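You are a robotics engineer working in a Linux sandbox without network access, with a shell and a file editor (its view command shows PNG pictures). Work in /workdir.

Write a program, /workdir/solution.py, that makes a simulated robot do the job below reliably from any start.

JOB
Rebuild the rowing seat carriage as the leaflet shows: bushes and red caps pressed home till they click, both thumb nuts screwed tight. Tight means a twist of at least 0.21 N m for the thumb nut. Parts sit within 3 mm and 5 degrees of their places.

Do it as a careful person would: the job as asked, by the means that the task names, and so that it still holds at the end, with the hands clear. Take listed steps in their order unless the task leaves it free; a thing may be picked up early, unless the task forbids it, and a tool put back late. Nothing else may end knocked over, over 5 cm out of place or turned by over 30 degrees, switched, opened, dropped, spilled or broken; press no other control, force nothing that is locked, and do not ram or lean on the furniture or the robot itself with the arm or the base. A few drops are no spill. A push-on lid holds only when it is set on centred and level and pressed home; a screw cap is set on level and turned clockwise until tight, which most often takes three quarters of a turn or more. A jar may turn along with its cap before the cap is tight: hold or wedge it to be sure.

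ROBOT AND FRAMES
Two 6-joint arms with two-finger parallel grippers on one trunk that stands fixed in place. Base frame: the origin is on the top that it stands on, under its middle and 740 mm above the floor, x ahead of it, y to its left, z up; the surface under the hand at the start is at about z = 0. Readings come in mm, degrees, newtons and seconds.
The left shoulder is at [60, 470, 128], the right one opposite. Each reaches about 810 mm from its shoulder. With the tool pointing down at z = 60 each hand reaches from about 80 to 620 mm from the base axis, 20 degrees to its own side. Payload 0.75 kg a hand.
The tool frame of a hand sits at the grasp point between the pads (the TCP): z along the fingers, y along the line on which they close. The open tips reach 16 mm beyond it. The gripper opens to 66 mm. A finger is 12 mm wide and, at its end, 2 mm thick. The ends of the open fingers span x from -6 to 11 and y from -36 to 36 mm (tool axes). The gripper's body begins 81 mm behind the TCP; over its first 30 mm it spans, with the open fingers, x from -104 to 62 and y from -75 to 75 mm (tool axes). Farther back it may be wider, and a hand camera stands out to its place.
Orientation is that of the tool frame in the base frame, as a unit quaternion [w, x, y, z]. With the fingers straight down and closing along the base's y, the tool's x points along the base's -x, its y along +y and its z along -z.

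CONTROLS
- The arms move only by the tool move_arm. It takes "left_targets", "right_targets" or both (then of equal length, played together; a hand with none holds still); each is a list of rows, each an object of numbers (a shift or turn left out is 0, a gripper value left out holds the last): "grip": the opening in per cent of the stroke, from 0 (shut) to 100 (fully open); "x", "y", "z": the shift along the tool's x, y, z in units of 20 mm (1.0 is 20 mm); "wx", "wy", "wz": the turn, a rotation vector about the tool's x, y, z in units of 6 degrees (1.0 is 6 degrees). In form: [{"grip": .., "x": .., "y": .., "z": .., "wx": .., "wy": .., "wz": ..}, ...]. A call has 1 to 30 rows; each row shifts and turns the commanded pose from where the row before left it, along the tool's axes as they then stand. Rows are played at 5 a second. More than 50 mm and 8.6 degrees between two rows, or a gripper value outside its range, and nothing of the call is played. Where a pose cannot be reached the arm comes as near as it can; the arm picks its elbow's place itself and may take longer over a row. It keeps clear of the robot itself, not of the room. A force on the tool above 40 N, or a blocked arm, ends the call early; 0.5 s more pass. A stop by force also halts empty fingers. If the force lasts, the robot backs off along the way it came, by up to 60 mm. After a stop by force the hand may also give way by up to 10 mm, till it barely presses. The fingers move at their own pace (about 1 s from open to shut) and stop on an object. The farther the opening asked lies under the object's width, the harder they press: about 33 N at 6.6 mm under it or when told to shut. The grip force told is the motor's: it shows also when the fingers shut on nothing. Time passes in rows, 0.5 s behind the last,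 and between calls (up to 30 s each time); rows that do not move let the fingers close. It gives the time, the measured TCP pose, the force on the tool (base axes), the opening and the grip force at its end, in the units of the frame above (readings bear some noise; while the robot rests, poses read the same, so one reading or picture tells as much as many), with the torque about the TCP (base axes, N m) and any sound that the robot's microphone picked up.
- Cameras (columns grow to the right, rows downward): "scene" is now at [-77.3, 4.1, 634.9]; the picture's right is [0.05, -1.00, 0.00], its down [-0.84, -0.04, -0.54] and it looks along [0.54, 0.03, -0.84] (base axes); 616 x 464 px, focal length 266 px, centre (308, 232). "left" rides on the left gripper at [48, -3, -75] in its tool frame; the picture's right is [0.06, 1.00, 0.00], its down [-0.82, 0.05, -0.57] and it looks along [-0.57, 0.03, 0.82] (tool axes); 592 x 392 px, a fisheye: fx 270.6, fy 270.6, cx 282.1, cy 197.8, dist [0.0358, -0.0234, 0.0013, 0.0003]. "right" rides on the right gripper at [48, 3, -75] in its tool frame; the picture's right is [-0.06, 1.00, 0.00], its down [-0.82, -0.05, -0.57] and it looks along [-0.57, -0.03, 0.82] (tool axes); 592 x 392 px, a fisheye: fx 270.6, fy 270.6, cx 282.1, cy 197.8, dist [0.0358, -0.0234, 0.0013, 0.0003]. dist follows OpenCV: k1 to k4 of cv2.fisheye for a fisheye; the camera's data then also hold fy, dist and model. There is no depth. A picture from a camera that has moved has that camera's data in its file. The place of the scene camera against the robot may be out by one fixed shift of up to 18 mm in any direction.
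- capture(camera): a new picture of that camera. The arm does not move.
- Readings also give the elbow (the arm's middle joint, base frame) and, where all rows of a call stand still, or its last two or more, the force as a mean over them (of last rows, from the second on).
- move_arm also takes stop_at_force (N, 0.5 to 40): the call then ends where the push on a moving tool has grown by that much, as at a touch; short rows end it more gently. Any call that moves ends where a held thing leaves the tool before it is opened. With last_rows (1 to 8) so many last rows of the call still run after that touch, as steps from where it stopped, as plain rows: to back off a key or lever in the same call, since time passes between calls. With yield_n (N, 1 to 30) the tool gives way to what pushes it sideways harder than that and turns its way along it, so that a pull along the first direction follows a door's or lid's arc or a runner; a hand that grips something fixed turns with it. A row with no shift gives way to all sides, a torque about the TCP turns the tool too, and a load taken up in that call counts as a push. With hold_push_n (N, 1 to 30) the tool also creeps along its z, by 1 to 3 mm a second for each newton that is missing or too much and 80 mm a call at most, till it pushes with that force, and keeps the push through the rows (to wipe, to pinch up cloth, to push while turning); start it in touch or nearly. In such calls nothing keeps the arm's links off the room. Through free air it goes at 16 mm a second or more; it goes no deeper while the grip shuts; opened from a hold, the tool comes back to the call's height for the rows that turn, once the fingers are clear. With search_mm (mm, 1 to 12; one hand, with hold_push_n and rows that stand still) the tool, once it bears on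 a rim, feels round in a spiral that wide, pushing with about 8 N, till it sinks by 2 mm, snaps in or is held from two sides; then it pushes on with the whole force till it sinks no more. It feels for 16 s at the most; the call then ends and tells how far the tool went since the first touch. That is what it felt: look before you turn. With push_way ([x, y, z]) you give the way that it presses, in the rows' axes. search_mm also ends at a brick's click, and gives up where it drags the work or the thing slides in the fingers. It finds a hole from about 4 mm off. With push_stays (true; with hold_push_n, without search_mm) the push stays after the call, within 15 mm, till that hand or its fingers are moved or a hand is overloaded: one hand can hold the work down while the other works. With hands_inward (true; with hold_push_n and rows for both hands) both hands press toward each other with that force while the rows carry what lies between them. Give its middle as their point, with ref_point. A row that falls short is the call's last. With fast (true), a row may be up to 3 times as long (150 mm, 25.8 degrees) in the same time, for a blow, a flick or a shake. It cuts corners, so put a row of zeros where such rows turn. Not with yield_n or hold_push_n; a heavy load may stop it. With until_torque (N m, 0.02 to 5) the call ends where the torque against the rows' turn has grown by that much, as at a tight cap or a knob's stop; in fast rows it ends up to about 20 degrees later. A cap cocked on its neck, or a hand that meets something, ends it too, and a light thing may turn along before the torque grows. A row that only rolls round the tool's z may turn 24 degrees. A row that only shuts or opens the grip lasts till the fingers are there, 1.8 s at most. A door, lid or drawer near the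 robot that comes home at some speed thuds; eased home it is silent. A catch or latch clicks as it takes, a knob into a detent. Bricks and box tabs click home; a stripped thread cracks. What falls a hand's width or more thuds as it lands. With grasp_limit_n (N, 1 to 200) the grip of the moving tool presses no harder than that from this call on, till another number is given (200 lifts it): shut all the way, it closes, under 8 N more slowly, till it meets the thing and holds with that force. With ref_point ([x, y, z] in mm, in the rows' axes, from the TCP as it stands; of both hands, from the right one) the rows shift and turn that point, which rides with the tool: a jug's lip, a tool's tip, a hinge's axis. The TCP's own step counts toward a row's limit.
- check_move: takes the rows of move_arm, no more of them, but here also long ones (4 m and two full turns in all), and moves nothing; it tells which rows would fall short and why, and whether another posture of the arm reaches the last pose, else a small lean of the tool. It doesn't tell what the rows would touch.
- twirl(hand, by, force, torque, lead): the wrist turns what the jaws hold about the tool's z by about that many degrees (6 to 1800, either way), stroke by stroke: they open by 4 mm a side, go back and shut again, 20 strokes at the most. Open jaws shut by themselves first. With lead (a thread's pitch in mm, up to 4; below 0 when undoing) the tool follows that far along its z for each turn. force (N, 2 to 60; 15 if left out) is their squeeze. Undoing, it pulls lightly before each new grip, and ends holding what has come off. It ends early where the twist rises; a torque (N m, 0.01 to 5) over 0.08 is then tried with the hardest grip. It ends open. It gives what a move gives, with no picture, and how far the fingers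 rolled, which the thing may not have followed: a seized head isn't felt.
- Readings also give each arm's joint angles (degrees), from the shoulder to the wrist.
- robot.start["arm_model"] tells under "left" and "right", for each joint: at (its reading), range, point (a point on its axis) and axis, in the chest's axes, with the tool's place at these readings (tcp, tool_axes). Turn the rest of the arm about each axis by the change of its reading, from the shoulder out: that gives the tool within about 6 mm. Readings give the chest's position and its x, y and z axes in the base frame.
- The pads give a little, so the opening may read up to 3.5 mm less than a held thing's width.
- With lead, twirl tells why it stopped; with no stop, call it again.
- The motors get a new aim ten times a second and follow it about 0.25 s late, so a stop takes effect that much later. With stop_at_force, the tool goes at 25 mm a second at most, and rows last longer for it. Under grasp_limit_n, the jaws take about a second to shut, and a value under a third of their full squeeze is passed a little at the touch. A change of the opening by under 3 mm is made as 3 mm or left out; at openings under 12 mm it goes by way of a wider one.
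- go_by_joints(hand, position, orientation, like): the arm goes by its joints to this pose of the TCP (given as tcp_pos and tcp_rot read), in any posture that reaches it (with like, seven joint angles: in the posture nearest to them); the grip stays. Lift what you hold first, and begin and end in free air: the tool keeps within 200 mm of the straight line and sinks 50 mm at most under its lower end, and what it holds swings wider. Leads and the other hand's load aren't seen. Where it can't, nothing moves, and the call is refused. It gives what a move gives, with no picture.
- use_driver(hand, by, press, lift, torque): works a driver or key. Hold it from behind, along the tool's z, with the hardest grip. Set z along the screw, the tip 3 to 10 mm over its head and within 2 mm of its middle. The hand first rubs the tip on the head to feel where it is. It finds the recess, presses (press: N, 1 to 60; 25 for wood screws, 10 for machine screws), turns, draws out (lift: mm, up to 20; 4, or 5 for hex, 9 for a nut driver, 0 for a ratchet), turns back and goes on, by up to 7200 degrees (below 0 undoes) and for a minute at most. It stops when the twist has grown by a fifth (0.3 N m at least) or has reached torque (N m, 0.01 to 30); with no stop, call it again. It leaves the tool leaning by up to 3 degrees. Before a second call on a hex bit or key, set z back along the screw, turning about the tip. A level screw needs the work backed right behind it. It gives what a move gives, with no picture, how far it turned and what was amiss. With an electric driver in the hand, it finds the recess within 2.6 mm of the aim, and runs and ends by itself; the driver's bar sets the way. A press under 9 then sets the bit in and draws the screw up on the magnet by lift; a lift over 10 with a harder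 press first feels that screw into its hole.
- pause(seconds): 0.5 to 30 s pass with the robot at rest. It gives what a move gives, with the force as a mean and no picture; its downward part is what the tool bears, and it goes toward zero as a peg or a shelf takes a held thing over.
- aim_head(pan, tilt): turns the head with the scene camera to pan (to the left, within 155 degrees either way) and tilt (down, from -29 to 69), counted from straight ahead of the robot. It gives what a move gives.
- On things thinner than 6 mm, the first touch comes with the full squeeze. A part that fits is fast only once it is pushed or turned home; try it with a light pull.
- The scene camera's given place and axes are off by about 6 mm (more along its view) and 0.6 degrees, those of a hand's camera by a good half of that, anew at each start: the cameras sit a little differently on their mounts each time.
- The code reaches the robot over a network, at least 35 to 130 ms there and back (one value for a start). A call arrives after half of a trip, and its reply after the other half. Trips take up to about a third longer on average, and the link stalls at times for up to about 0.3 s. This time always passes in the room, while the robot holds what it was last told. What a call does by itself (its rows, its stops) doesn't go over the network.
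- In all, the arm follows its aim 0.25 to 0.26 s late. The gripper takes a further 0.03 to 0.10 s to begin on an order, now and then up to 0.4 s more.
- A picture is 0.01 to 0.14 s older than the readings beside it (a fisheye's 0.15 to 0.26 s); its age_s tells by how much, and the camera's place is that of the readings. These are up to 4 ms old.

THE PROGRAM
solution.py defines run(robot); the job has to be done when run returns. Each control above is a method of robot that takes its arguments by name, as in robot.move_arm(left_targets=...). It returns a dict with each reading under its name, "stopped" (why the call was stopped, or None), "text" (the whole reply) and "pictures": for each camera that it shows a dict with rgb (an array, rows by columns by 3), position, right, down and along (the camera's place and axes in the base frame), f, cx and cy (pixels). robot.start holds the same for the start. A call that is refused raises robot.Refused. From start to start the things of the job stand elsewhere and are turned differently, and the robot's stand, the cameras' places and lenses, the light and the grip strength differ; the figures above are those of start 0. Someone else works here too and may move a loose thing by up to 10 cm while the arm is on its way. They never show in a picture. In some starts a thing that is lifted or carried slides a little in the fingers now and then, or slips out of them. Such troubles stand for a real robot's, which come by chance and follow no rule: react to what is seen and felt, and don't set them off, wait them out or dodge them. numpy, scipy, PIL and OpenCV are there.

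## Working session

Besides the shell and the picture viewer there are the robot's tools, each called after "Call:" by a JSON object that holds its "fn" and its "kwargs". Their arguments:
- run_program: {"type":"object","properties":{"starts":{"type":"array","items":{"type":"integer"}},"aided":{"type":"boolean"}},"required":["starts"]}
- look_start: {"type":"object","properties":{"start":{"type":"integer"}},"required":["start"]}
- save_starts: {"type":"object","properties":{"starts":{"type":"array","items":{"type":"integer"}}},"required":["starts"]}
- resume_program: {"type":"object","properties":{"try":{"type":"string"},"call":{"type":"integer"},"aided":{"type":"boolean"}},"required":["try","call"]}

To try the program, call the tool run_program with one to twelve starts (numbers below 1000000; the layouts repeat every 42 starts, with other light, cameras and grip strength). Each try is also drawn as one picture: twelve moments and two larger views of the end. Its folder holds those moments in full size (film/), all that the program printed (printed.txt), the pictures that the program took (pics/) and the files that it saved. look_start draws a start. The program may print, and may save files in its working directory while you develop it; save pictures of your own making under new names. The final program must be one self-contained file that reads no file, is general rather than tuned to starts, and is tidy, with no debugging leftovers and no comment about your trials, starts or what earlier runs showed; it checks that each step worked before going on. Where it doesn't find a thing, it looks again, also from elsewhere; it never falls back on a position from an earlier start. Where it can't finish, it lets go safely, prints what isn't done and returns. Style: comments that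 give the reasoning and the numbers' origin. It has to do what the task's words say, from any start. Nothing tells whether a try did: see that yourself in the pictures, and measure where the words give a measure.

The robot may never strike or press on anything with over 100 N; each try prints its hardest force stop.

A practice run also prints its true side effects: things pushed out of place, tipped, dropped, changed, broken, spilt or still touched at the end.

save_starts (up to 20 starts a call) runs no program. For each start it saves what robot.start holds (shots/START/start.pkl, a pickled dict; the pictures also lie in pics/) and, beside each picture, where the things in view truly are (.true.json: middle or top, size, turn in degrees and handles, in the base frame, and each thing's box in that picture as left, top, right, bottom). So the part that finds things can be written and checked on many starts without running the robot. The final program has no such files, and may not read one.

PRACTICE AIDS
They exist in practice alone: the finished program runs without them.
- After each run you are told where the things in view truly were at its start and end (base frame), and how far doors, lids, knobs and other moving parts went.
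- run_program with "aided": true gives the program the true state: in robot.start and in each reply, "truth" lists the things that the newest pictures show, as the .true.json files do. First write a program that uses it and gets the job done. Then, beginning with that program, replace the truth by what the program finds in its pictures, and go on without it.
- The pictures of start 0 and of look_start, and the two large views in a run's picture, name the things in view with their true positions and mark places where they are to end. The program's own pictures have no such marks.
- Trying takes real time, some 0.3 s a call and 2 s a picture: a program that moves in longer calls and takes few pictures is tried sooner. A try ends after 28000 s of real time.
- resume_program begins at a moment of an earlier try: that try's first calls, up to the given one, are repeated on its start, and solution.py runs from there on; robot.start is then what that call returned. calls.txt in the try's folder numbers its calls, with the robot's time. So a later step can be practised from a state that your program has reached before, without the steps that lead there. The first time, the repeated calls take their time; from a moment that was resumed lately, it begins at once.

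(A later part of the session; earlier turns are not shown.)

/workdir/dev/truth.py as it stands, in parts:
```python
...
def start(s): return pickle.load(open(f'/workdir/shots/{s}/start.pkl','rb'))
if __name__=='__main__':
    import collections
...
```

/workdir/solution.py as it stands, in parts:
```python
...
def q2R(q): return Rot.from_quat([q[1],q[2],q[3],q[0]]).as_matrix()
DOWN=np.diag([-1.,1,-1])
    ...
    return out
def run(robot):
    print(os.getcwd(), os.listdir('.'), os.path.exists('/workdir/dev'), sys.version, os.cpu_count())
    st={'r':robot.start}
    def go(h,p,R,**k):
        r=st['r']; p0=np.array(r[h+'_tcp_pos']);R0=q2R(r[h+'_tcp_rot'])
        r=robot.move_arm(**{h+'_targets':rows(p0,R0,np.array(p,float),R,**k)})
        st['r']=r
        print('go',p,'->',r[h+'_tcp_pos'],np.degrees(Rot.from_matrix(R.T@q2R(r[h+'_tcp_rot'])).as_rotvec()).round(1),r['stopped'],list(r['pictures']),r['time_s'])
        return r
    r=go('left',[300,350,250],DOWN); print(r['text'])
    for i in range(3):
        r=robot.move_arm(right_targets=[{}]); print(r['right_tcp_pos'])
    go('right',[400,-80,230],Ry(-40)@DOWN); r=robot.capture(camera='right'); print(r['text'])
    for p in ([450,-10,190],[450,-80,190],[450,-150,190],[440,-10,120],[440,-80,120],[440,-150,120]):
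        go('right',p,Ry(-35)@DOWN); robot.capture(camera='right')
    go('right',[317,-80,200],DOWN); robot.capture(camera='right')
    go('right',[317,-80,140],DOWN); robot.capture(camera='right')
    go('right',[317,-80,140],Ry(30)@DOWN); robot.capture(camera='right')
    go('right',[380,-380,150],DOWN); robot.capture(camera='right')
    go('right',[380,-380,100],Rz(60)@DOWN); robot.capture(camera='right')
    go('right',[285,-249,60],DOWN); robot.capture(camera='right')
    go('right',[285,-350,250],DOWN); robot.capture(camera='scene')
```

```bash
cd /workdir; ls -R runs/005_start0; cat runs/005_start0/calls.txt | head -20; cat > dev/mont.py <<'E'
import cv2,sys,numpy as np
def mont(ims,cols,out,scale=1):
    ims=[cv2.resize(i,None,fx=scale,fy=scale,interpolation=cv2.INTER_CUBIC) if scale!=1 else i for i in ims]
    h=max(i.shape[0] for i in ims);w=max(i.shape[1] for i in ims)
    rows=(len(ims)+cols-1)//cols
    M=np.zeros((rows*h,cols*w,3),np.uint8)
    for k,i in enumerate(ims): M[k//cols*h:k//cols*h+i.shape[0],k%cols*w:k%cols*w+i.shape[1]]=i
    cv2.imwrite(out,M)
if __name__=='__main__':
    out,cols,scale=sys.argv[1],int(sys.argv[2]),float(sys.argv[3])
    ims=[]
    for f in sys.argv[4:]:
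        i=cv2.imread(f); cv2.putText(i,f.split('/')[-1][:-4],(3,14),0,.45,(0,255,255),1); ims.append(i)
    mont(ims,cols,out,scale)
E
python3 - <<'E'
import cv2,glob,sys
sys.path.insert(0,'dev')
from mont import mont
fs=sorted(glob.glob('runs/005_start0/pics/*right.png')); print(fs)
ims=[cv2.imread(f)[::-1,::-1] for f in fs]
mont(ims[1:2],1,'tmp/a.png',3)
mont(ims[2:8],3,'tmp/b.png',1.1)
E
```

```text
runs/005_start0:
calls.txt
film
film.png
pics
printed.txt
solution.py

runs/005_start0/film:
00_0s.png
01_6s.png
02_6s.png
03_11s.png
04_11s.png
05_17s.png
06_17s.png
07_23s.png
08_23s.png
09_27s.png
10_27s.png
11_27s.png

runs/005_start0/pics:
000_left.json
000_left.png
000_right.json
000_right.png
000_scene.json
000_scene.png
007_right.json
007_right.png
009_right.json
009_right.png
011_right.json
011_right.png
013_right.json
013_right.png
016_right.json
016_right.png
018_right.json
018_right.png
020_right.json
020_right.png
022_right.json
022_right.png
025_right.json
025_right.png
027_right.json
027_right.png
029_right.json
029_right.png
032_right.json
032_right.png
034_right.json
034_right.png
036_scene.json
036_scene.png
1 1.8 s move_arm
2 2.6 s move_arm
3 3.4 s move_arm
4 4.2 s move_arm
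5 6.0 s move_arm
6 6.2 s capture
7 7.5 s move_arm
8 7.8 s capture
9 8.8 s move_arm
10 8.9 s capture
11 9.9 s move_arm
12 10.1 s capture
13 11.5 s move_arm
14 11.6 s capture
15 12.6 s move_arm
16 12.7 s capture
17 13.7 s move_arm
18 13.8 s capture
19 15.7 s move_arm
20 15.8 s capture
['runs/005_start0/pics/000_right.png', 'runs/005_start0/pics/007_right.png', 'runs/005_start0/pics/009_right.png', 'runs/005_start0/pics/011_right.png', 'runs/005_start0/pics/013_right.png', 'runs/005_start0/pics/016_right.png', 'runs/005_start0/pics/018_right.png', 'runs/005_start0/pics/020_right.png', 'runs/005_start0/pics/022_right.png', 'runs/005_start0/pics/025_right.png', 'runs/005_start0/pics/027_right.png', 'runs/005_start0/pics/029_right.png', 'runs/005_start0/pics/032_right.png', 'runs/005_start0/pics/034_right.png']
```

View /workdir/tmp/a.png

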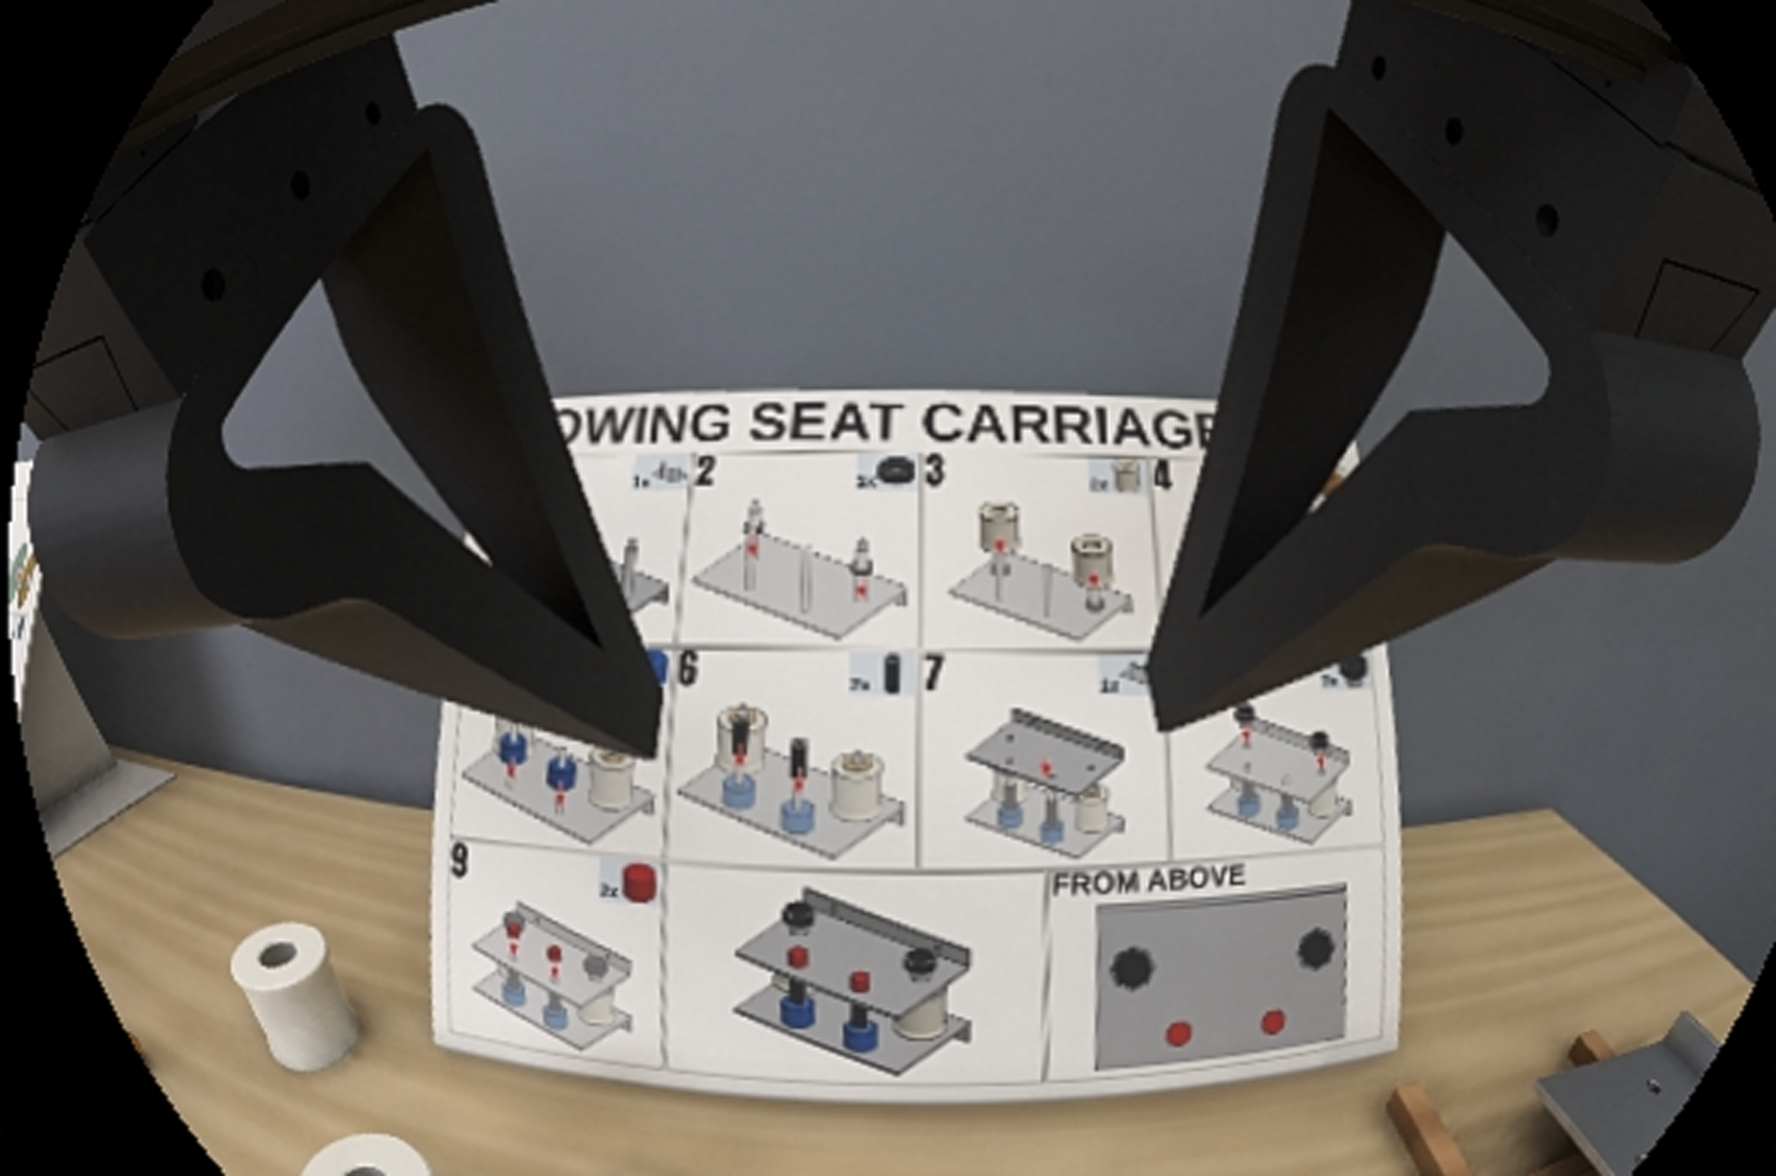

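View /workdir/tmp/b.png

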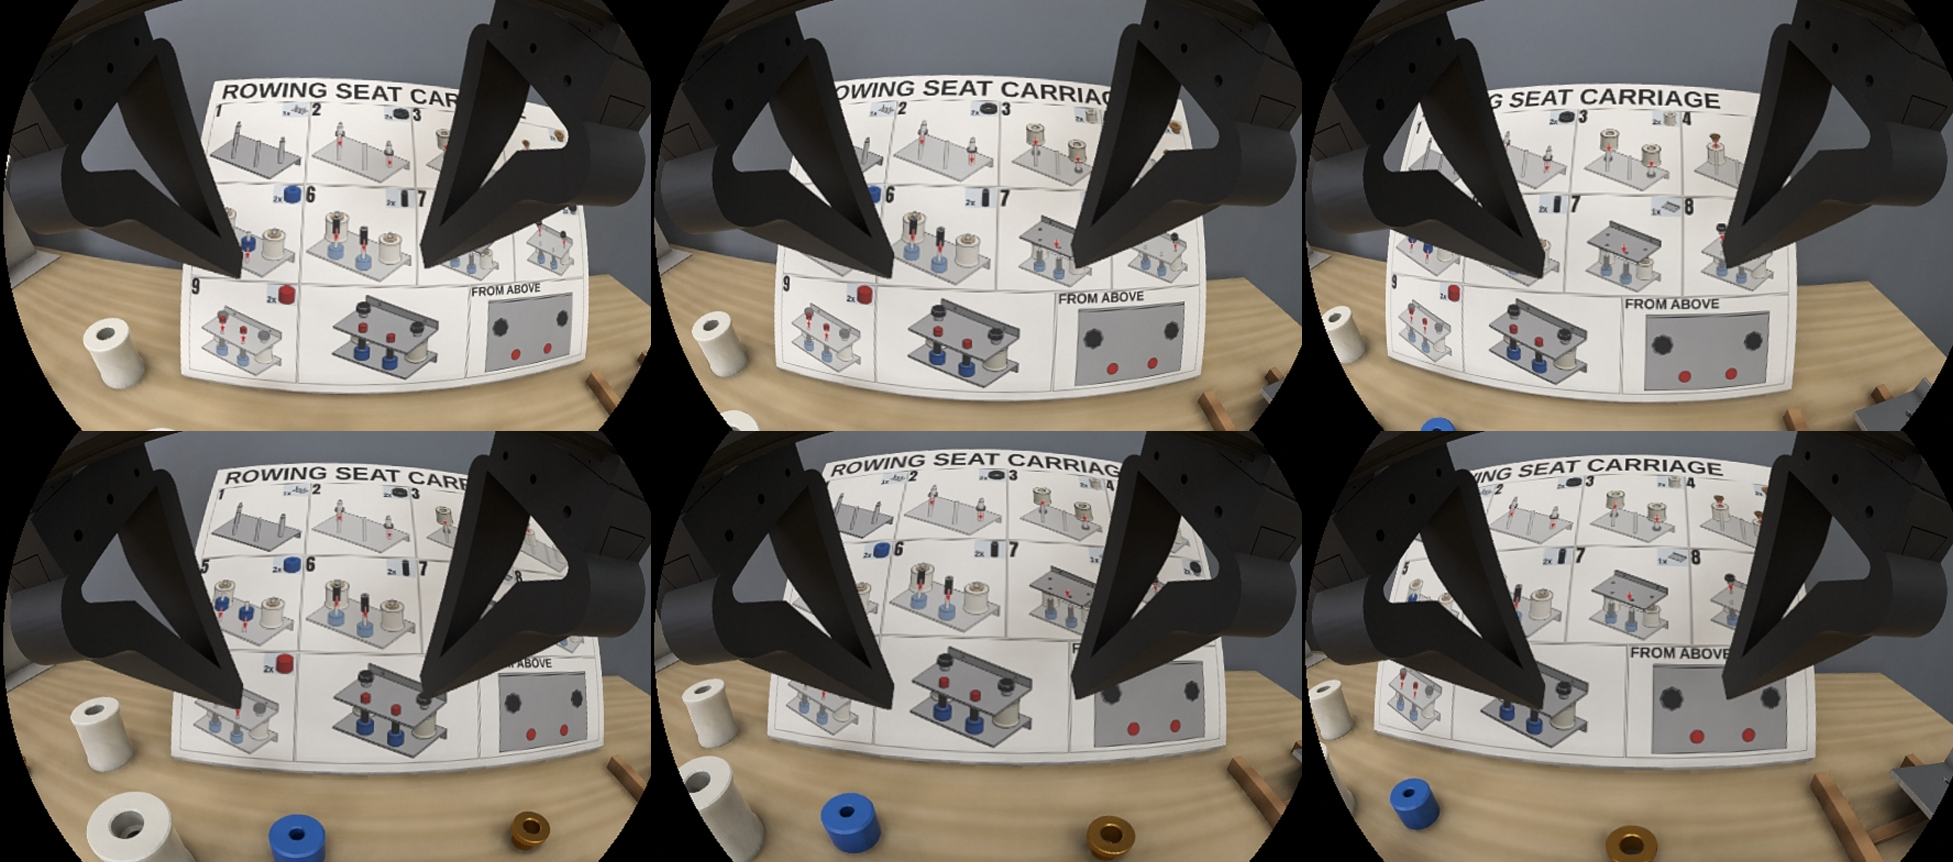

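```bash
cd /workdir; python3 - <<'E'
import cv2,glob,sys
sys.path.insert(0,'dev')
from mont import mont
fs=sorted(glob.glob('runs/005_start0/pics/*right.png'))
ims=[cv2.imread(f)[::-1,::-1] for f in fs]
mont(ims[8:14],3,'tmp/b.png',1.1)
mont(ims[9:10],1,'tmp/a.png',2.5)
E
```

```text
(no output)
```

View /workdir/tmp/b.png

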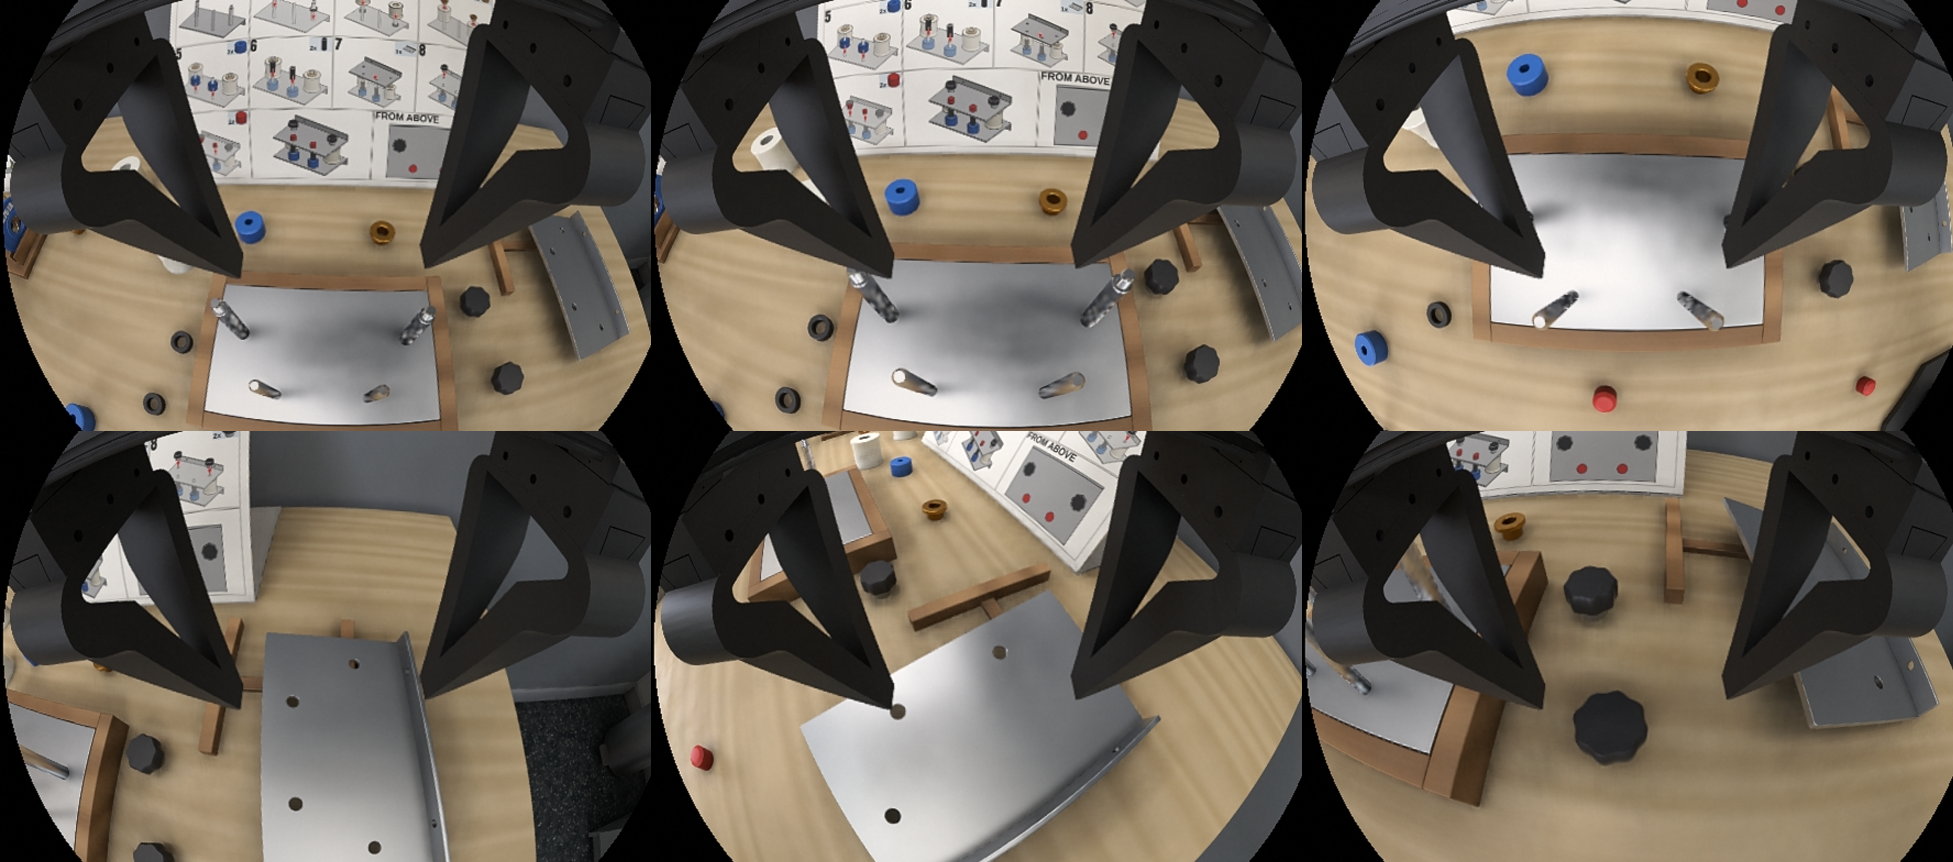

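View /workdir/runs/005_start0/film.png

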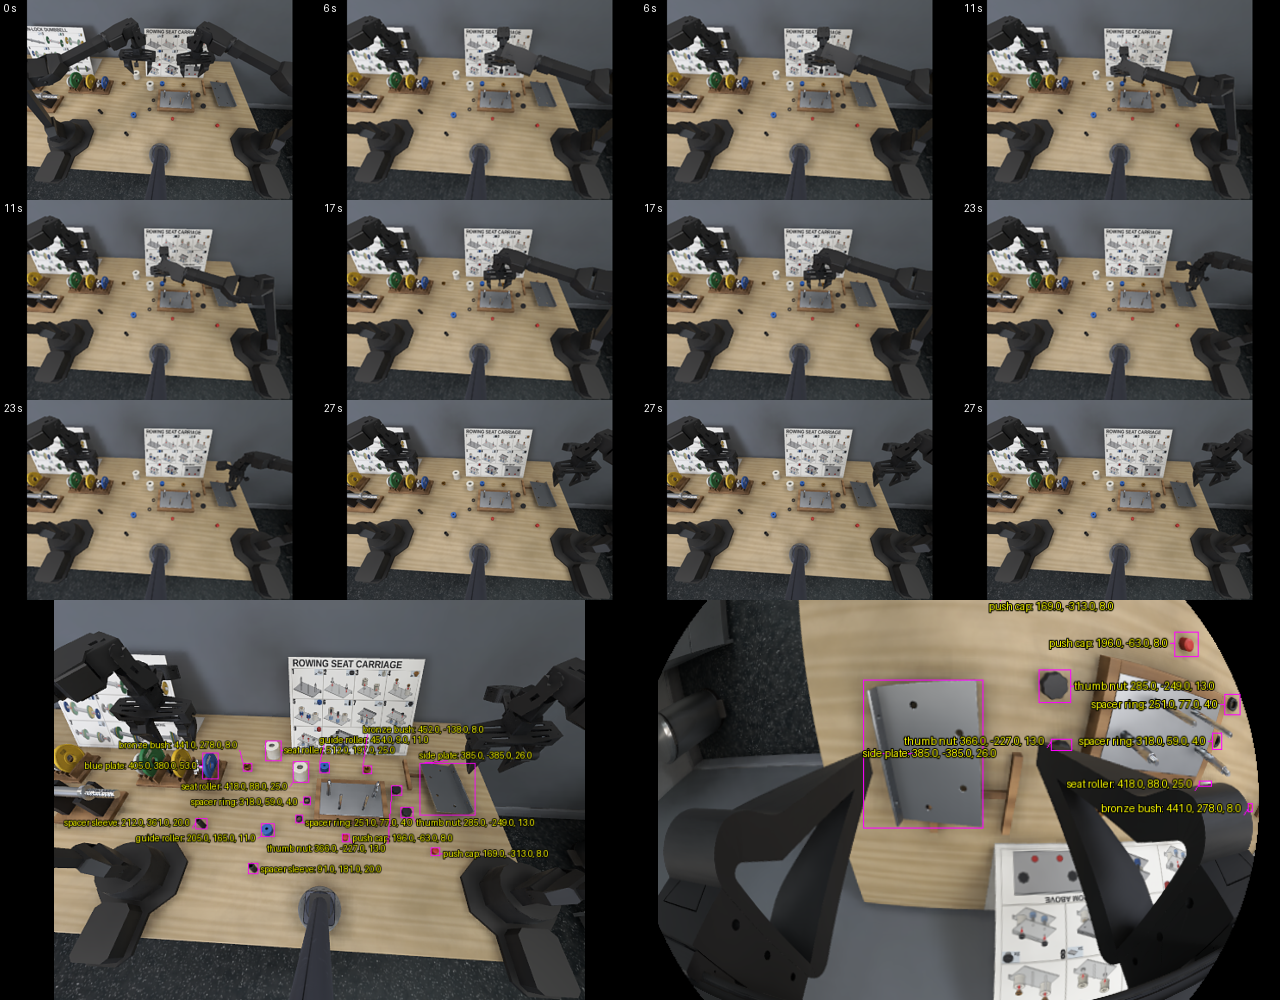

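```bash
cd /workdir; python3 - <<'E'
s=open('solution.py').read()
head=s[:s.index('def run(robot)')]
open('dev/head0.py','w').write(head)
open('solution.py','w').write(head+'''
def run(robot):
    h='right'
    r=robot.start
    C={k:[np.array(r[k+'_tcp_pos']),q2R(r[k+'_tcp_rot'])] for k in('left','right')}
    def go(h,p,R,extra=0,**k):
        p=np.array(p,float)
        rr=rows(*C[h],p,R,**k)+[{}]*extra
        r=robot.move_arm(**{h+'_targets':rr})
        C[h]=[p,R]
        print('cmd',p,'err',(np.array(r[h+'_tcp_pos'])-p).round(1),np.degrees(Rot.from_matrix(R.T@q2R(r[h+'_tcp_rot'])).as_rotvec()).round(1),'F',r[h+'_force'],r[h+'_joint angles'],r['stopped'] or '',r['time_s'])
        return r
    go('left',[300,350,250],DOWN)
    p=np.array([317,-80,160.])
    go(h,p,DOWN); go(h,p,DOWN);go(h,p,DOWN,extra=10)
    for ax in range(3):
        e=np.eye(3)[ax]
        for d in (1,2,3,4,6,8,10,9,8,7,6,4,2,0):
            go(h,p+d*e,DOWN)
''')
E
```

```text
(no output)
```

Call:
{"fn": "run_program", "kwargs": {"starts": [0]}}

```text
start 0: the program ran to its end; ended at 41 s after 46 calls; force stops 0; side effects: none; picture: runs/006_start0/film.png
truly, at the start (base frame, mm): side plate middle [385.0, -385.0, 26.0], turned -174.0 degrees; spacer ring middle [251.0, 77.0, 4.0], turned 8.0 degrees; seat roller middle [418.0, 88.0, 25.0], turned 82.0 degrees; guide roller middle [205.0, 165.0, 11.0], turned 173.0 degrees; spacer sleeve middle [91.0, 181.0, 20.0], turned -4.0 degrees; spacer ring middle [318.0, 59.0, 4.0], turned -110.0 degrees; seat roller middle [512.0, 197.0, 25.0], turned -59.0 degrees; guide roller middle [454.0, 9.0, 11.0], turned 9.0 degrees; spacer sleeve middle [212.0, 361.0, 20.0], turned 169.0 degrees; bronze bush middle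 [452.0, -138.0, 8.0], turned -17.0 degrees; thumb nut middle [285.0, -249.0, 13.0], turned -8.0 degrees; push cap middle [196.0, -63.0, 8.0], turned 121.0 degrees; bronze bush middle [441.0, 278.0, 8.0], turned -39.0 degrees; thumb nut middle [366.0, -227.0, 13.0], turned -76.0 degrees; push cap middle [169.0, -313.0, 8.0], turned -83.0 degrees; carriage frame middle [317.0, -80.0, 55.0], turned -90.0 degrees
truly, at the end (base frame, mm): side plate middle [385.0, -385.0, 26.0], turned -174.0 degrees; spacer ring middle [251.0, 77.0, 4.0], turned 8.0 degrees; seat roller middle [418.0, 88.0, 25.0], turned 82.0 degrees; guide roller middle [205.0, 165.0, 11.0], turned 173.0 degrees; spacer sleeve middle [91.0, 181.0, 20.0], turned -4.0 degrees; spacer ring middle [318.0, 59.0, 4.0], turned -110.0 degrees; seat roller middle [512.0, 197.0, 25.0], turned -59.0 degrees; guide roller middle [454.0, 9.0, 11.0], turned 9.0 degrees; spacer sleeve middle [212.0, 361.0, 20.0], turned 169.0 degrees; bronze bush middle [452.0, -138.0, 8.0], turned -17.0 degrees; thumb nut middle [285.0, -249.0, 13.0], turned -8.0 degrees; push cap middle [196.0, -63.0, 8.0], turned 121.0 degrees; bronze bush middle [441.0, 278.0, 8.0], turned -39.0 degrees; thumb nut middle [366.0, -227.0, 13.0], turned -76.0 degrees; push cap middle [169.0, -313.0, 8.0], turned -83.0 degrees; carriage frame middle [317.0, -80.0, 55.0], turned -90.0 degrees
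  24.5
cmd [317. -72. 160.] err [1.5 0.5 0.8] [ 0.   0.  -0.1] F [-0.4, 0.6, -0.2] [57.0, 23.8, 0.0, 69.6, 0.0, 86.6, 56.8]  25.3
cmd [317. -73. 160.] err [ 1.   0.8 -1.3] [ 0.1  0.1 -0.2] F [1.5, 1.6, 1.9] [57.0, 23.8, 0.0, 70.0, 0.0, 86.3, 56.8]  26.1
cmd [317. -74. 160.] err [ 0.8  1.8 -2. ] [ 0.2  0.1 -0.2] F [1.8, 2.3, 1.5] [57.0, 23.8, 0.0, 70.2, 0.0, 86.3, 56.8]  26.9
cmd [317. -76. 160.] err [ 0.1  2.2 -5.8] [ 0.6  0.3 -0.2] F [2.7, 4.6, 1.6] [57.0, 23.8, 0.0, 70.9, 0.0, 86.0, 56.8]  27.8
cmd [317. -78. 160.] err [-0.6  3.3 -5.3] [ 0.5  0.3 -0.2] F [2.4, 3.9, 0.5] [57.0, 23.6, 0.0, 71.2, 0.0, 85.9, 56.8]  28.6
cmd [317. -80. 160.] err [-1.8  2.9 -5.5] [ 0.5  0.3 -0.2] F [2.4, 5.1, 0.5] [57.0, 23.0, 0.0, 72.1, 0.0, 85.6, 56.7]  29.4
cmd [317. -80. 161.] err [-1.9  3.1 -6. ] [ 0.5  0.3 -0.2] F [3.2, 4.1, 1.0] [57.0, 22.9, 0.0, 72.1, 0.0, 85.6, 56.7]  30.2
cmd [317. -80. 162.] err [-1.9  1.8 -6.7] [ 0.7  0.5 -0.2] F [1.1, 2.7, -0.2] [56.9, 22.9, 0.0, 72.1, 0.0, 85.8, 56.7]  31.0
cmd [317. -80. 163.] err [-2.2  1.3 -7.6] [ 0.9  0.5 -0.2] F [0.7, 1.6, -1.0] [56.9, 22.9, 0.0, 72.1, 0.0, 86.0, 56.7]  31.8
cmd [317. -80. 164.] err [-2.6  0.2 -8.4] [ 1.   0.7 -0.2] F [0.1, 0.7, -2.2] [56.9, 22.9, 0.0, 72.1, 0.0, 86.3, 56.7]  32.6
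cmd [317. -80. 166.] err [-2.8 -0.1 -9.3] [ 1.1  0.7 -0.2] F [-1.0, -0.6, -2.0] [56.9, 22.8, 0.0, 72.0, 0.0, 86.6, 56.7]  33.4
cmd [317. -80. 168.] err [-2.2  0.8 -7.5] [ 0.9  0.6 -0.2] F [-0.9, -1.6, -0.9] [56.9, 22.8, 0.0, 71.3, 0.0, 87.1, 56.7]  34.2
cmd [317. -80. 170.] err [-2.4  0.3 -9.2] [ 1.   0.7 -0.2] F [-0.3, 0.0, -2.8] [56.9, 22.8, 0.0, 71.2, 0.0, 87.2, 56.6]  35.0
cmd [317. -80. 169.] err [-2.1  0.7 -7.7] [ 0.9  0.6 -0.2] F [0.3, 0.5, -0.6] [56.9, 22.8, 0.0, 71.2, 0.0, 87.2, 56.6]  35.8
cmd [317. -80. 168.] err [-1.9  0.7 -6.5] [ 0.9  0.6 -0.2] F [-0.8, 1.1, -2.3] [56.9, 22.8, 0.0, 71.2, 0.0, 87.2, 56.6]  36.6
cmd [317. -80. 167.] err [-1.5  1.3 -5.5] [ 0.7  0.3 -0.2] F [1.1, 1.8, 0.2] [56.9, 22.8, 0.0, 71.1, 0.0, 86.9, 56.6]  37.5
cmd [317. -80. 166.] err [-1.1  1.8 -4.5] [ 0.5  0.2 -0.2] F [1.5, 3.5, 1.3] [56.8, 22.7, 0.0, 71.1, 0.0, 86.7, 56.6]  38.3
cmd [317. -80. 164.] err [-0.5  2.6 -2.6] [ 0.3  0.2 -0.2] F [2.2, 3.8, 0.4] [56.8, 22.7, 0.0, 71.2, 0.0, 86.4, 56.6]  39.1
cmd [317. -80. 162.] err [-0.3  2.9 -1.7] [ 0.2  0.1 -0.2] F [2.6, 2.8, 0.7] [56.8, 22.7, 0.0, 71.4, 0.0, 86.1, 56.6]  40.0
cmd [317. -80. 160.] err [-0.6  2.5 -2.5] [ 0.2  0.1 -0.2] F [0.8, 2.3, 2.5] [56.8, 22.7, 0.0, 71.9, 0.0, 85.6, 56.6]  40.8
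```

```bash
cd /workdir; head -27 runs/006_start0/printed.txt
```

```text
cmd [300. 350. 250.] err [ 5.7 -4.4 -0.7] [0.6 0.  0. ] F [2.6, -0.9, 1.3] [26.6, -15.9, 0.0, 102.8, 0.4, 92.9, 26.5]  1.8
cmd [317. -80. 160.] err [ 2.8 -0.9  5.5] [-0.6 -0.3 -0.3] F [0.5, 0.3, 1.8] [56.2, 21.7, 0.0, 72.1, 0.1, 85.6, 55.9]  3.0
cmd [317. -80. 160.] err [ 2.8 -0.8  4.9] [-0.6 -0.5 -0.2] F [0.4, 0.8, 0.5] [56.2, 21.7, 0.0, 72.2, 0.1, 85.4, 55.9]  3.8
cmd [317. -80. 160.] err [ 2.8 -0.9  4.2] [-0.5 -0.3 -0.3] F [0.7, 0.1, 0.3] [56.3, 21.7, 0.0, 72.2, 0.1, 85.4, 55.9]  6.6
cmd [318. -80. 160.] err [ 1.7 -0.8  2.8] [-0.5 -0.2 -0.2] F [-0.4, -1.0, 1.0] [56.3, 21.9, 0.0, 72.3, 0.1, 85.4, 56.0]  7.4
cmd [319. -80. 160.] err [ 0.7 -0.7  1.8] [-0.3 -0.1 -0.2] F [-0.7, -1.9, -0.6] [56.3, 22.0, 0.0, 72.3, 0.1, 85.4, 56.0]  8.2
cmd [320. -80. 160.] err [-0.3 -1.   0.8] [-0.1 -0.1 -0.2] F [-1.9, -2.7, -1.4] [56.3, 22.1, 0.0, 72.2, 0.1, 85.5, 56.0]  9.0
cmd [321. -80. 160.] err [-1.5 -1.2 -0.1] [ 0.   0.  -0.2] F [-1.5, -3.8, -0.8] [56.3, 22.3, 0.0, 72.2, 0.1, 85.6, 56.0]  9.8
cmd [323. -80. 160.] err [-3.  -0.3  0.4] [ 0.1  0.1 -0.2] F [-3.4, -4.1, -0.8] [56.3, 22.5, 0.0, 71.8, 0.1, 85.9, 56.0]  10.6
cmd [325. -80. 160.] err [-3.4 -0.1  1.1] [ 0.1  0.1 -0.2] F [-2.0, -4.0, -0.4] [56.1, 22.7, 0.0, 71.2, 0.1, 86.2, 55.9]  11.4
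cmd [327. -80. 160.] err [-2.7  0.3  1.7] [ 0.1  0.1 -0.1] F [-2.3, -2.9, -1.1] [55.9, 23.1, 0.0, 70.5, 0.1, 86.5, 55.7]  12.3
cmd [326. -80. 160.] err [-1.5  0.4  1.7] [ 0.1  0.1 -0.2] F [-0.1, -1.6, 0.0] [55.9, 23.2, 0.0, 70.5, 0.1, 86.5, 55.7]  13.1
cmd [325. -80. 160.] err [-0.2  0.8  1.8] [-0.1  0.  -0.1] F [1.0, 2.1, 0.9] [55.9, 23.2, 0.0, 70.5, 0.1, 86.3, 55.7]  13.9
cmd [324. -80. 160.] err [0.7 1.2 0.8] [-0.1 -0.1 -0.1] F [1.1, 1.4, 0.6] [55.9, 23.2, 0.0, 70.6, 0.1, 86.1, 55.7]  14.8
cmd [323. -80. 160.] err [1.6 1.  0.4] [-0.1  0.  -0.1] F [1.8, 2.5, 0.9] [55.9, 23.2, 0.0, 70.7, 0.1, 86.1, 55.7]  15.6
cmd [321. -80. 160.] err [ 3.  -0.2 -1.6] [ 0.2  0.2 -0.1] F [2.2, 2.7, 1.0] [55.9, 23.2, 0.0, 71.1, 0.1, 86.0, 55.7]  16.4
cmd [319. -80. 160.] err [ 3.9 -0.6 -4.1] [ 0.3  0.2 -0.1] F [3.2, 3.5, 0.2] [56.0, 23.1, 0.0, 71.6, 0.1, 85.7, 55.8]  17.3
cmd [317. -80. 160.] err [ 4.3  0.7 -4.1] [ 0.3  0.2 -0.1] F [2.1, 3.3, 1.0] [56.2, 23.1, 0.0, 71.6, 0.1, 85.7, 56.0]  18.1
cmd [317. -79. 160.] err [ 3.7  0.1 -4. ] [ 0.5  0.3 -0.1] F [2.0, 2.4, 0.4] [56.3, 23.1, 0.0, 71.7, 0.1, 85.7, 56.1]  18.9
cmd [317. -78. 160.] err [ 2.4 -0.5 -4. ] [ 0.5  0.3 -0.2] F [1.5, 1.3, -0.5] [56.5, 23.1, 0.0, 71.7, 0.0, 85.7, 56.3]  19.7
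cmd [317. -77. 160.] err [ 2.4 -1.5 -3.9] [ 0.5  0.3 -0.2] F [1.5, 0.7, -1.5] [56.5, 23.1, 0.0, 71.7, 0.0, 85.7, 56.3]  20.5
cmd [317. -76. 160.] err [ 1.1 -2.2 -3.7] [ 0.5  0.3 -0.2] F [-0.8, -2.5, -1.6] [56.6, 23.1, 0.0, 71.7, 0.0, 85.9, 56.4]  21.3
cmd [317. -74. 160.] err [ 1.1 -2.7 -0.5] [ 0.3  0.2 -0.2] F [-2.5, -3.8, -1.2] [56.7, 23.1, 0.0, 71.0, 0.0, 86.2, 56.5]  22.1
cmd [317. -72. 160.] err [ 1.1 -3.2  1. ] [ 0.1  0.1 -0.2] F [-2.2, -3.6, -0.7] [56.8, 23.2, 0.0, 70.5, 0.0, 86.5, 56.6]  22.9
cmd [317. -70. 160.] err [ 1.5 -2.3  0.9] [ 0.1  0.1 -0.2] F [-2.6, -3.8, -1.3] [57.0, 23.8, 0.0, 69.7, 0.0, 86.7, 56.8]  23.7
cmd [317. -71. 160.] err [ 1.6 -0.9  0.9] [ 0.1  0.  -0.1] F [-0.3, -0.4, 1.1] [57.0, 23.8, 0.0, 69.6, 0.0, 86.7, 56.8]  24.5
cmd [317. -72. 160.] err [1.5 0.5 0.8] [ 0.   0.  -0.1] F [-0.4, 0.6, -0.2] [57.0, 23.8, 0.0, 69.6, 0.0, 86.6, 56.8]  25.3
```

```bash
cd /workdir; cat > dev/kin.py <<'E'
import numpy as np
from scipy.spatial.transform import Rotation as Rot
def q2R(q): return Rot.from_quat([q[1],q[2],q[3],q[0]]).as_matrix()
DOWN=np.diag([-1.,1,-1])
def Rx(a): return Rot.from_euler('x',a,degrees=True).as_matrix()
def Rz(a): return Rot.from_euler('z',a,degrees=True).as_matrix()
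def Ry(a): return Rot.from_euler('y',a,degrees=True).as_matrix()
def rv(R): return np.degrees(Rot.from_matrix(R).as_rotvec())
def Rv(v): return Rot.from_rotvec(np.radians(v)).as_matrix()
J6=[0,1,3,4,5,6]
class Kin:
    def __init__(s,start,h):
        m=start['arm_model'][h]; c=np.array(start['chest position']); A=np.array(start['chest axes']).T
        A=np.eye(3); c=np.array([0,0,128.])
        s.at=np.array(m['at'])[J6]; s.pt=np.array(m['point'])[J6]@A.T+c; s.ax=np.array(m['axis'])[J6]@A.T
        s.ax/=np.linalg.norm(s.ax,axis=1)[:,None]
        s.p=A@np.array(m['tcp'])+c; s.R=Rot.from_matrix(A@np.array(m['tool_axes']).T).as_matrix()
    def fk(s,q):
        R=np.eye(3);t=np.zeros(3);P=[];A=[]
        for i in range(6):
            P.append(R@s.pt[i]+t);A.append(R@s.ax[i])
            Ri=Rv(s.ax[i]*(q[i]-s.at[i])); t=t+R@(s.pt[i]-Ri@s.pt[i]); R=R@Ri
        p=R@s.p+t
        J=np.array([np.r_[np.cross(a,p-o)*np.pi/180,a] for a,o in zip(A,P)]).T
        return p,R@s.R,J
    def ik(s,p,R,q):
        q=np.array(q,float)
        for _ in range(30):
            pp,RR,J=s.fk(q); e=np.r_[p-pp,rv(R@RR.T)]
            d=np.linalg.solve(J,e); q+=d/max(1,np.abs(d).max()/20)
            if np.abs(d).max()<1e-4: break
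        return q
def rows(p0,R0,p1,R1,step=40,ang=8,grip=None):
    r_=Rot.from_matrix(R0.T@R1).as_rotvec()
    n=int(max(1,np.ceil(np.linalg.norm(p1-p0)/step),np.ceil(np.degrees(np.linalg.norm(r_))/ang)))
    out=[];R=R0
    for i in range(n):
        d=R.T@(p1-p0)/n/20; w=np.degrees(r_)/n/6
        r=dict(x=d[0],y=d[1],z=d[2],wx=w[0],wy=w[1],wz=w[2])
        r={k:float(v) for k,v in r.items()}
        if grip is not None: r['grip']=grip
        out.append(r); R=R@Rot.from_rotvec(r_/n).as_matrix()
    return out
E
cat > solution.py <<'E'
import sys,time; sys.path.insert(0,'/workdir/dev')
from kin import *
np.set_printoptions(precision=2,suppress=True,linewidth=200)
def run(robot):
    h='right'
    r=robot.start
    K=Kin(r,h)
    C={k:[np.array(r[k+'_tcp_pos']),q2R(r[k+'_tcp_rot'])] for k in('left','right')}
    C[h][0],C[h][1],_=K.fk(K.at)
    def play(h,poses):
        rr=[]
        for p,R in poses:
            rr+=rows(*C[h],np.array(p,float),R); C[h]=[np.array(p,float),R]
        r=robot.move_arm(**{h+'_targets':rr})
        return r
    def qm(r): return K.ik(np.array(r[h+'_tcp_pos']),q2R(r[h+'_tcp_rot']),np.array(r[h+'_joint angles'])[J6])
    play('left',[([300,350,250],DOWN)])
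    p=np.array([317,-80,160.])
    r=robot.go_by_joints(hand=h,position=list(p),orientation=[0,0,1,0]); C[h]=[p,DOWN]
    q0=K.ik(p,DOWN,qm(r)); print(q0,qm(r),r['right_joint angles'],r['time_s'])
    print(K.fk(q0)[2])
    t=time.time()
    for d in list(np.arange(0,3.01,.2))+list(np.arange(2.8,-.01,-.2)):
        q=q0+d; r=play(h,[K.fk(q)[:2]]); J=K.fk(q)[2]
        tau=J.T@np.r_[np.array(r['right_force'])*180/np.pi/1000,r['right_torque']]
        print('%.1f'%d,qm(r)-q0,qm(r)-q,'tau',tau)
    for d in (3,-3,3,-3):
        q=q0+d; r=play(h,[K.fk(q)[:2]]); print('step',d,qm(r)-q)
        r=play(h,[K.fk(q)[:2]]); print('     ',d,qm(r)-q)
    for k in range(4):
      for hold,amps in ((1,np.linspace(2.5,.2,12)),(2,np.linspace(1.5,.2,8))):
        r=play(h,[K.fk(q0+3*(-1)**k)[:2]])
        seq=[K.fk(q0+a*(-1)**i)[:2] for i,a in enumerate(amps) for _ in range(hold)]+[K.fk(q0)[:2]]
        r=play(h,seq); print('dither',hold,qm(r)-q0,np.array(r['right_tcp_pos'])-p)
    print(time.time()-t,r['time_s'])
E
```

```text
(no output)
```

Call:
{"fn": "run_program", "kwargs": {"starts": [0], "aided": true}}

```text
start 0: the program ran to its end; ended at 84 s after 57 calls; force stops 0; side effects: none; picture: runs/007_start0/film.png
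truly, at the start (base frame, mm): side plate middle [385.0, -385.0, 26.0], turned -174.0 degrees; spacer ring middle [251.0, 77.0, 4.0], turned 8.0 degrees; seat roller middle [418.0, 88.0, 25.0], turned 82.0 degrees; guide roller middle [205.0, 165.0, 11.0], turned 173.0 degrees; spacer sleeve middle [91.0, 181.0, 20.0], turned -4.0 degrees; spacer ring middle [318.0, 59.0, 4.0], turned -110.0 degrees; seat roller middle [512.0, 197.0, 25.0], turned -59.0 degrees; guide roller middle [454.0, 9.0, 11.0], turned 9.0 degrees; spacer sleeve middle [212.0, 361.0, 20.0], turned 169.0 degrees; bronze bush middle [452.0, -138.0, 8.0], turned -17.0 degrees; thumb nut middle [285.0, -249.0, 13.0], turned -8.0 degrees; push cap middle [196.0, -63.0, 8.0], turned 121.0 degrees; bronze bush middle [441.0, 278.0, 8.0], turned -39.0 degrees; thumb nut middle [366.0, -227.0, 13.0], turned -76.0 degrees; push cap middle [169.0, -313.0, 8.0], turned -83.0 degrees; carriage frame middle [317.0, -80.0, 55.0], turned -90.0 degrees
truly, at the end (base frame, mm): side plate middle [385.0, -385.0, 26.0], turned -174.0 degrees; spacer ring middle [251.0, 77.0, 4.0], turned 8.0 degrees; seat roller middle [418.0, 88.0, 25.0], turned 82.0 degrees; guide roller middle [205.0, 165.0, 11.0], turned 173.0 degrees; spacer sleeve middle [91.0, 181.0, 20.0], turned -4.0 degrees; spacer ring middle [318.0, 59.0, 4.0], turned -110.0 degrees; seat roller middle [512.0, 197.0, 25.0], turned -59.0 degrees; guide roller middle [454.0, 9.0, 11.0], turned 9.0 degrees; spacer sleeve middle [212.0, 361.0, 20.0], turned 169.0 degrees; bronze bush middle [452.0, -138.0, 8.0], turned -17.0 degrees; thumb nut middle [285.0, -249.0, 13.0], turned -8.0 degrees; push cap middle [196.0, -63.0, 8.0], turned 121.0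 degrees; bronze bush middle [441.0, 278.0, 8.0], turned -39.0 degrees; thumb nut middle [366.0, -227.0, 13.0], turned -76.0 degrees; push cap middle [169.0, -313.0, 8.0], turned -83.0 degrees; carriage frame middle [318.0, -79.0, 55.0], turned -90.0 degrees
-0.02]
2.6 [2.56 3.45 3.09 2.75 2.98 2.49] [-0.04  0.85  0.49  0.15  0.38 -0.11] tau [ 0.14 -0.8   0.82  0.1   1.09 -0.03]
2.4 [2.61 3.51 3.03 2.46 2.81 2.56] [0.21 1.11 0.63 0.06 0.41 0.16] tau [ 0.18  0.18  0.56  0.09  0.39 -0.  ]
2.2 [2.56 3.41 3.12 2.45 2.56 2.28] [0.36 1.21 0.92 0.25 0.36 0.08] tau [-0.02  0.5   1.29 -0.07  0.78 -0.03]
2.0 [2.32 3.39 2.94 2.24 2.14 1.83] [ 0.32  1.39  0.94  0.24  0.14 -0.17] tau [ 0.03  0.06  0.39  0.03  0.3  -0.03]
1.8 [2.14 3.46 2.24 1.86 2.29 1.82] [0.34 1.66 0.44 0.06 0.49 0.02] tau [-0.02  0.49  0.74 -0.    0.37 -0.02]
1.6 [1.93 3.42 1.93 1.81 2.22 1.62] [0.33 1.82 0.33 0.21 0.62 0.02] tau [ 0.    0.52  0.8  -0.06  0.37 -0.01]
1.4 [1.62 3.35 2.   1.69 1.5  1.43] [0.22 1.95 0.6  0.29 0.1  0.03] tau [-0.45  0.85  0.3  -0.15 -0.2   0.01]
1.2 [1.41 3.23 1.9  1.49 1.35 1.13] [ 0.21  2.03  0.7   0.29  0.15 -0.07] tau [ 0.3   0.48 -0.16  0.09 -0.36  0.03]
1.0 [1.19 3.05 1.76 1.36 1.2  1.04] [0.19 2.05 0.76 0.36 0.2  0.04] tau [0.26 0.67 0.65 0.16 0.14 0.05]
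0.8 [1.19 2.63 1.73 0.83 0.77 1.1 ] [ 0.39  1.83  0.93  0.03 -0.03  0.3 ] tau [ 0.15  0.76  0.14  0.07 -0.3   0.04]
0.6 [0.89 2.39 1.53 0.76 0.64 0.81] [0.29 1.79 0.93 0.16 0.04 0.21] tau [ 0.24  0.85 -0.04  0.16 -0.48  0.02]
0.4 [0.65 2.17 1.53 0.74 0.46 0.57] [0.25 1.77 1.13 0.34 0.06 0.17] tau [ 0.24  0.49  0.01  0.18 -0.22  0.03]
0.2 [ 0.57  1.91  1.55  0.24 -0.03  0.55] [ 0.37  1.71  1.35  0.04 -0.23  0.35] tau [-0.25  0.89  0.39 -0.07 -0.13  0.04]
-0.0 [0.22 1.79 1.04 0.28 0.1  0.19] [0.22 1.79 1.04 0.28 0.1  0.19] tau [ 0.13  1.07  0.59  0.1  -0.09  0.04]
step 3 [-0.06  0.04  0.22 -0.29 -0.25  0.11]
      3 [-0.06  0.11  0.2  -0.25 -0.12  0.1 ]
step -3 [-0.01  1.44  1.34  0.14  0.42  0.09]
      -3 [-0.03  1.3   1.28  0.07  0.14  0.07]
step 3 [-0.22  0.21 -0.05 -0.37 -0.29 -0.16]
      3 [-0.24  0.35 -0.13 -0.29 -0.03 -0.18]
step -3 [ 0.05  1.82  1.5  -0.04 -0.09  0.3 ]
      -3 [ 0.    1.84  1.12  0.08 -0.08  0.23]
dither 1 [-0.35  1.35  0.38  0.07  0.24 -0.12] [  1.2  -2.9 -12.9]
dither 2 [ 0.13  0.74  1.18 -0.12 -0.49  0.02] [ -2.   -1.9 -12.1]
dither 1 [-0.13  1.14  0.89  0.1  -0.32 -0.02] [ -0.5  -2.  -13.9]
dither 2 [ 0.22  1.04  0.29 -0.12 -0.31  0.11] [ -0.9   1.1 -10. ]
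dither 1 [-0.2   0.77  1.12  0.13 -0.43  0.02] [ -0.5  -2.8 -12.1]
dither 2 [0.03 1.11 0.44 0.17 0.07 0.01] [ -1.5  -0.8 -11.3]
dither 1 [-0.1   0.86  1.3   0.   -0.1  -0.22] [ -1.8  -4.2 -13.7]
dither 2 [-0.12  1.1   0.72  0.2  -0.05 -0.02] [ -1.   -2.  -12.7]
165.26273012161255 83.9
```

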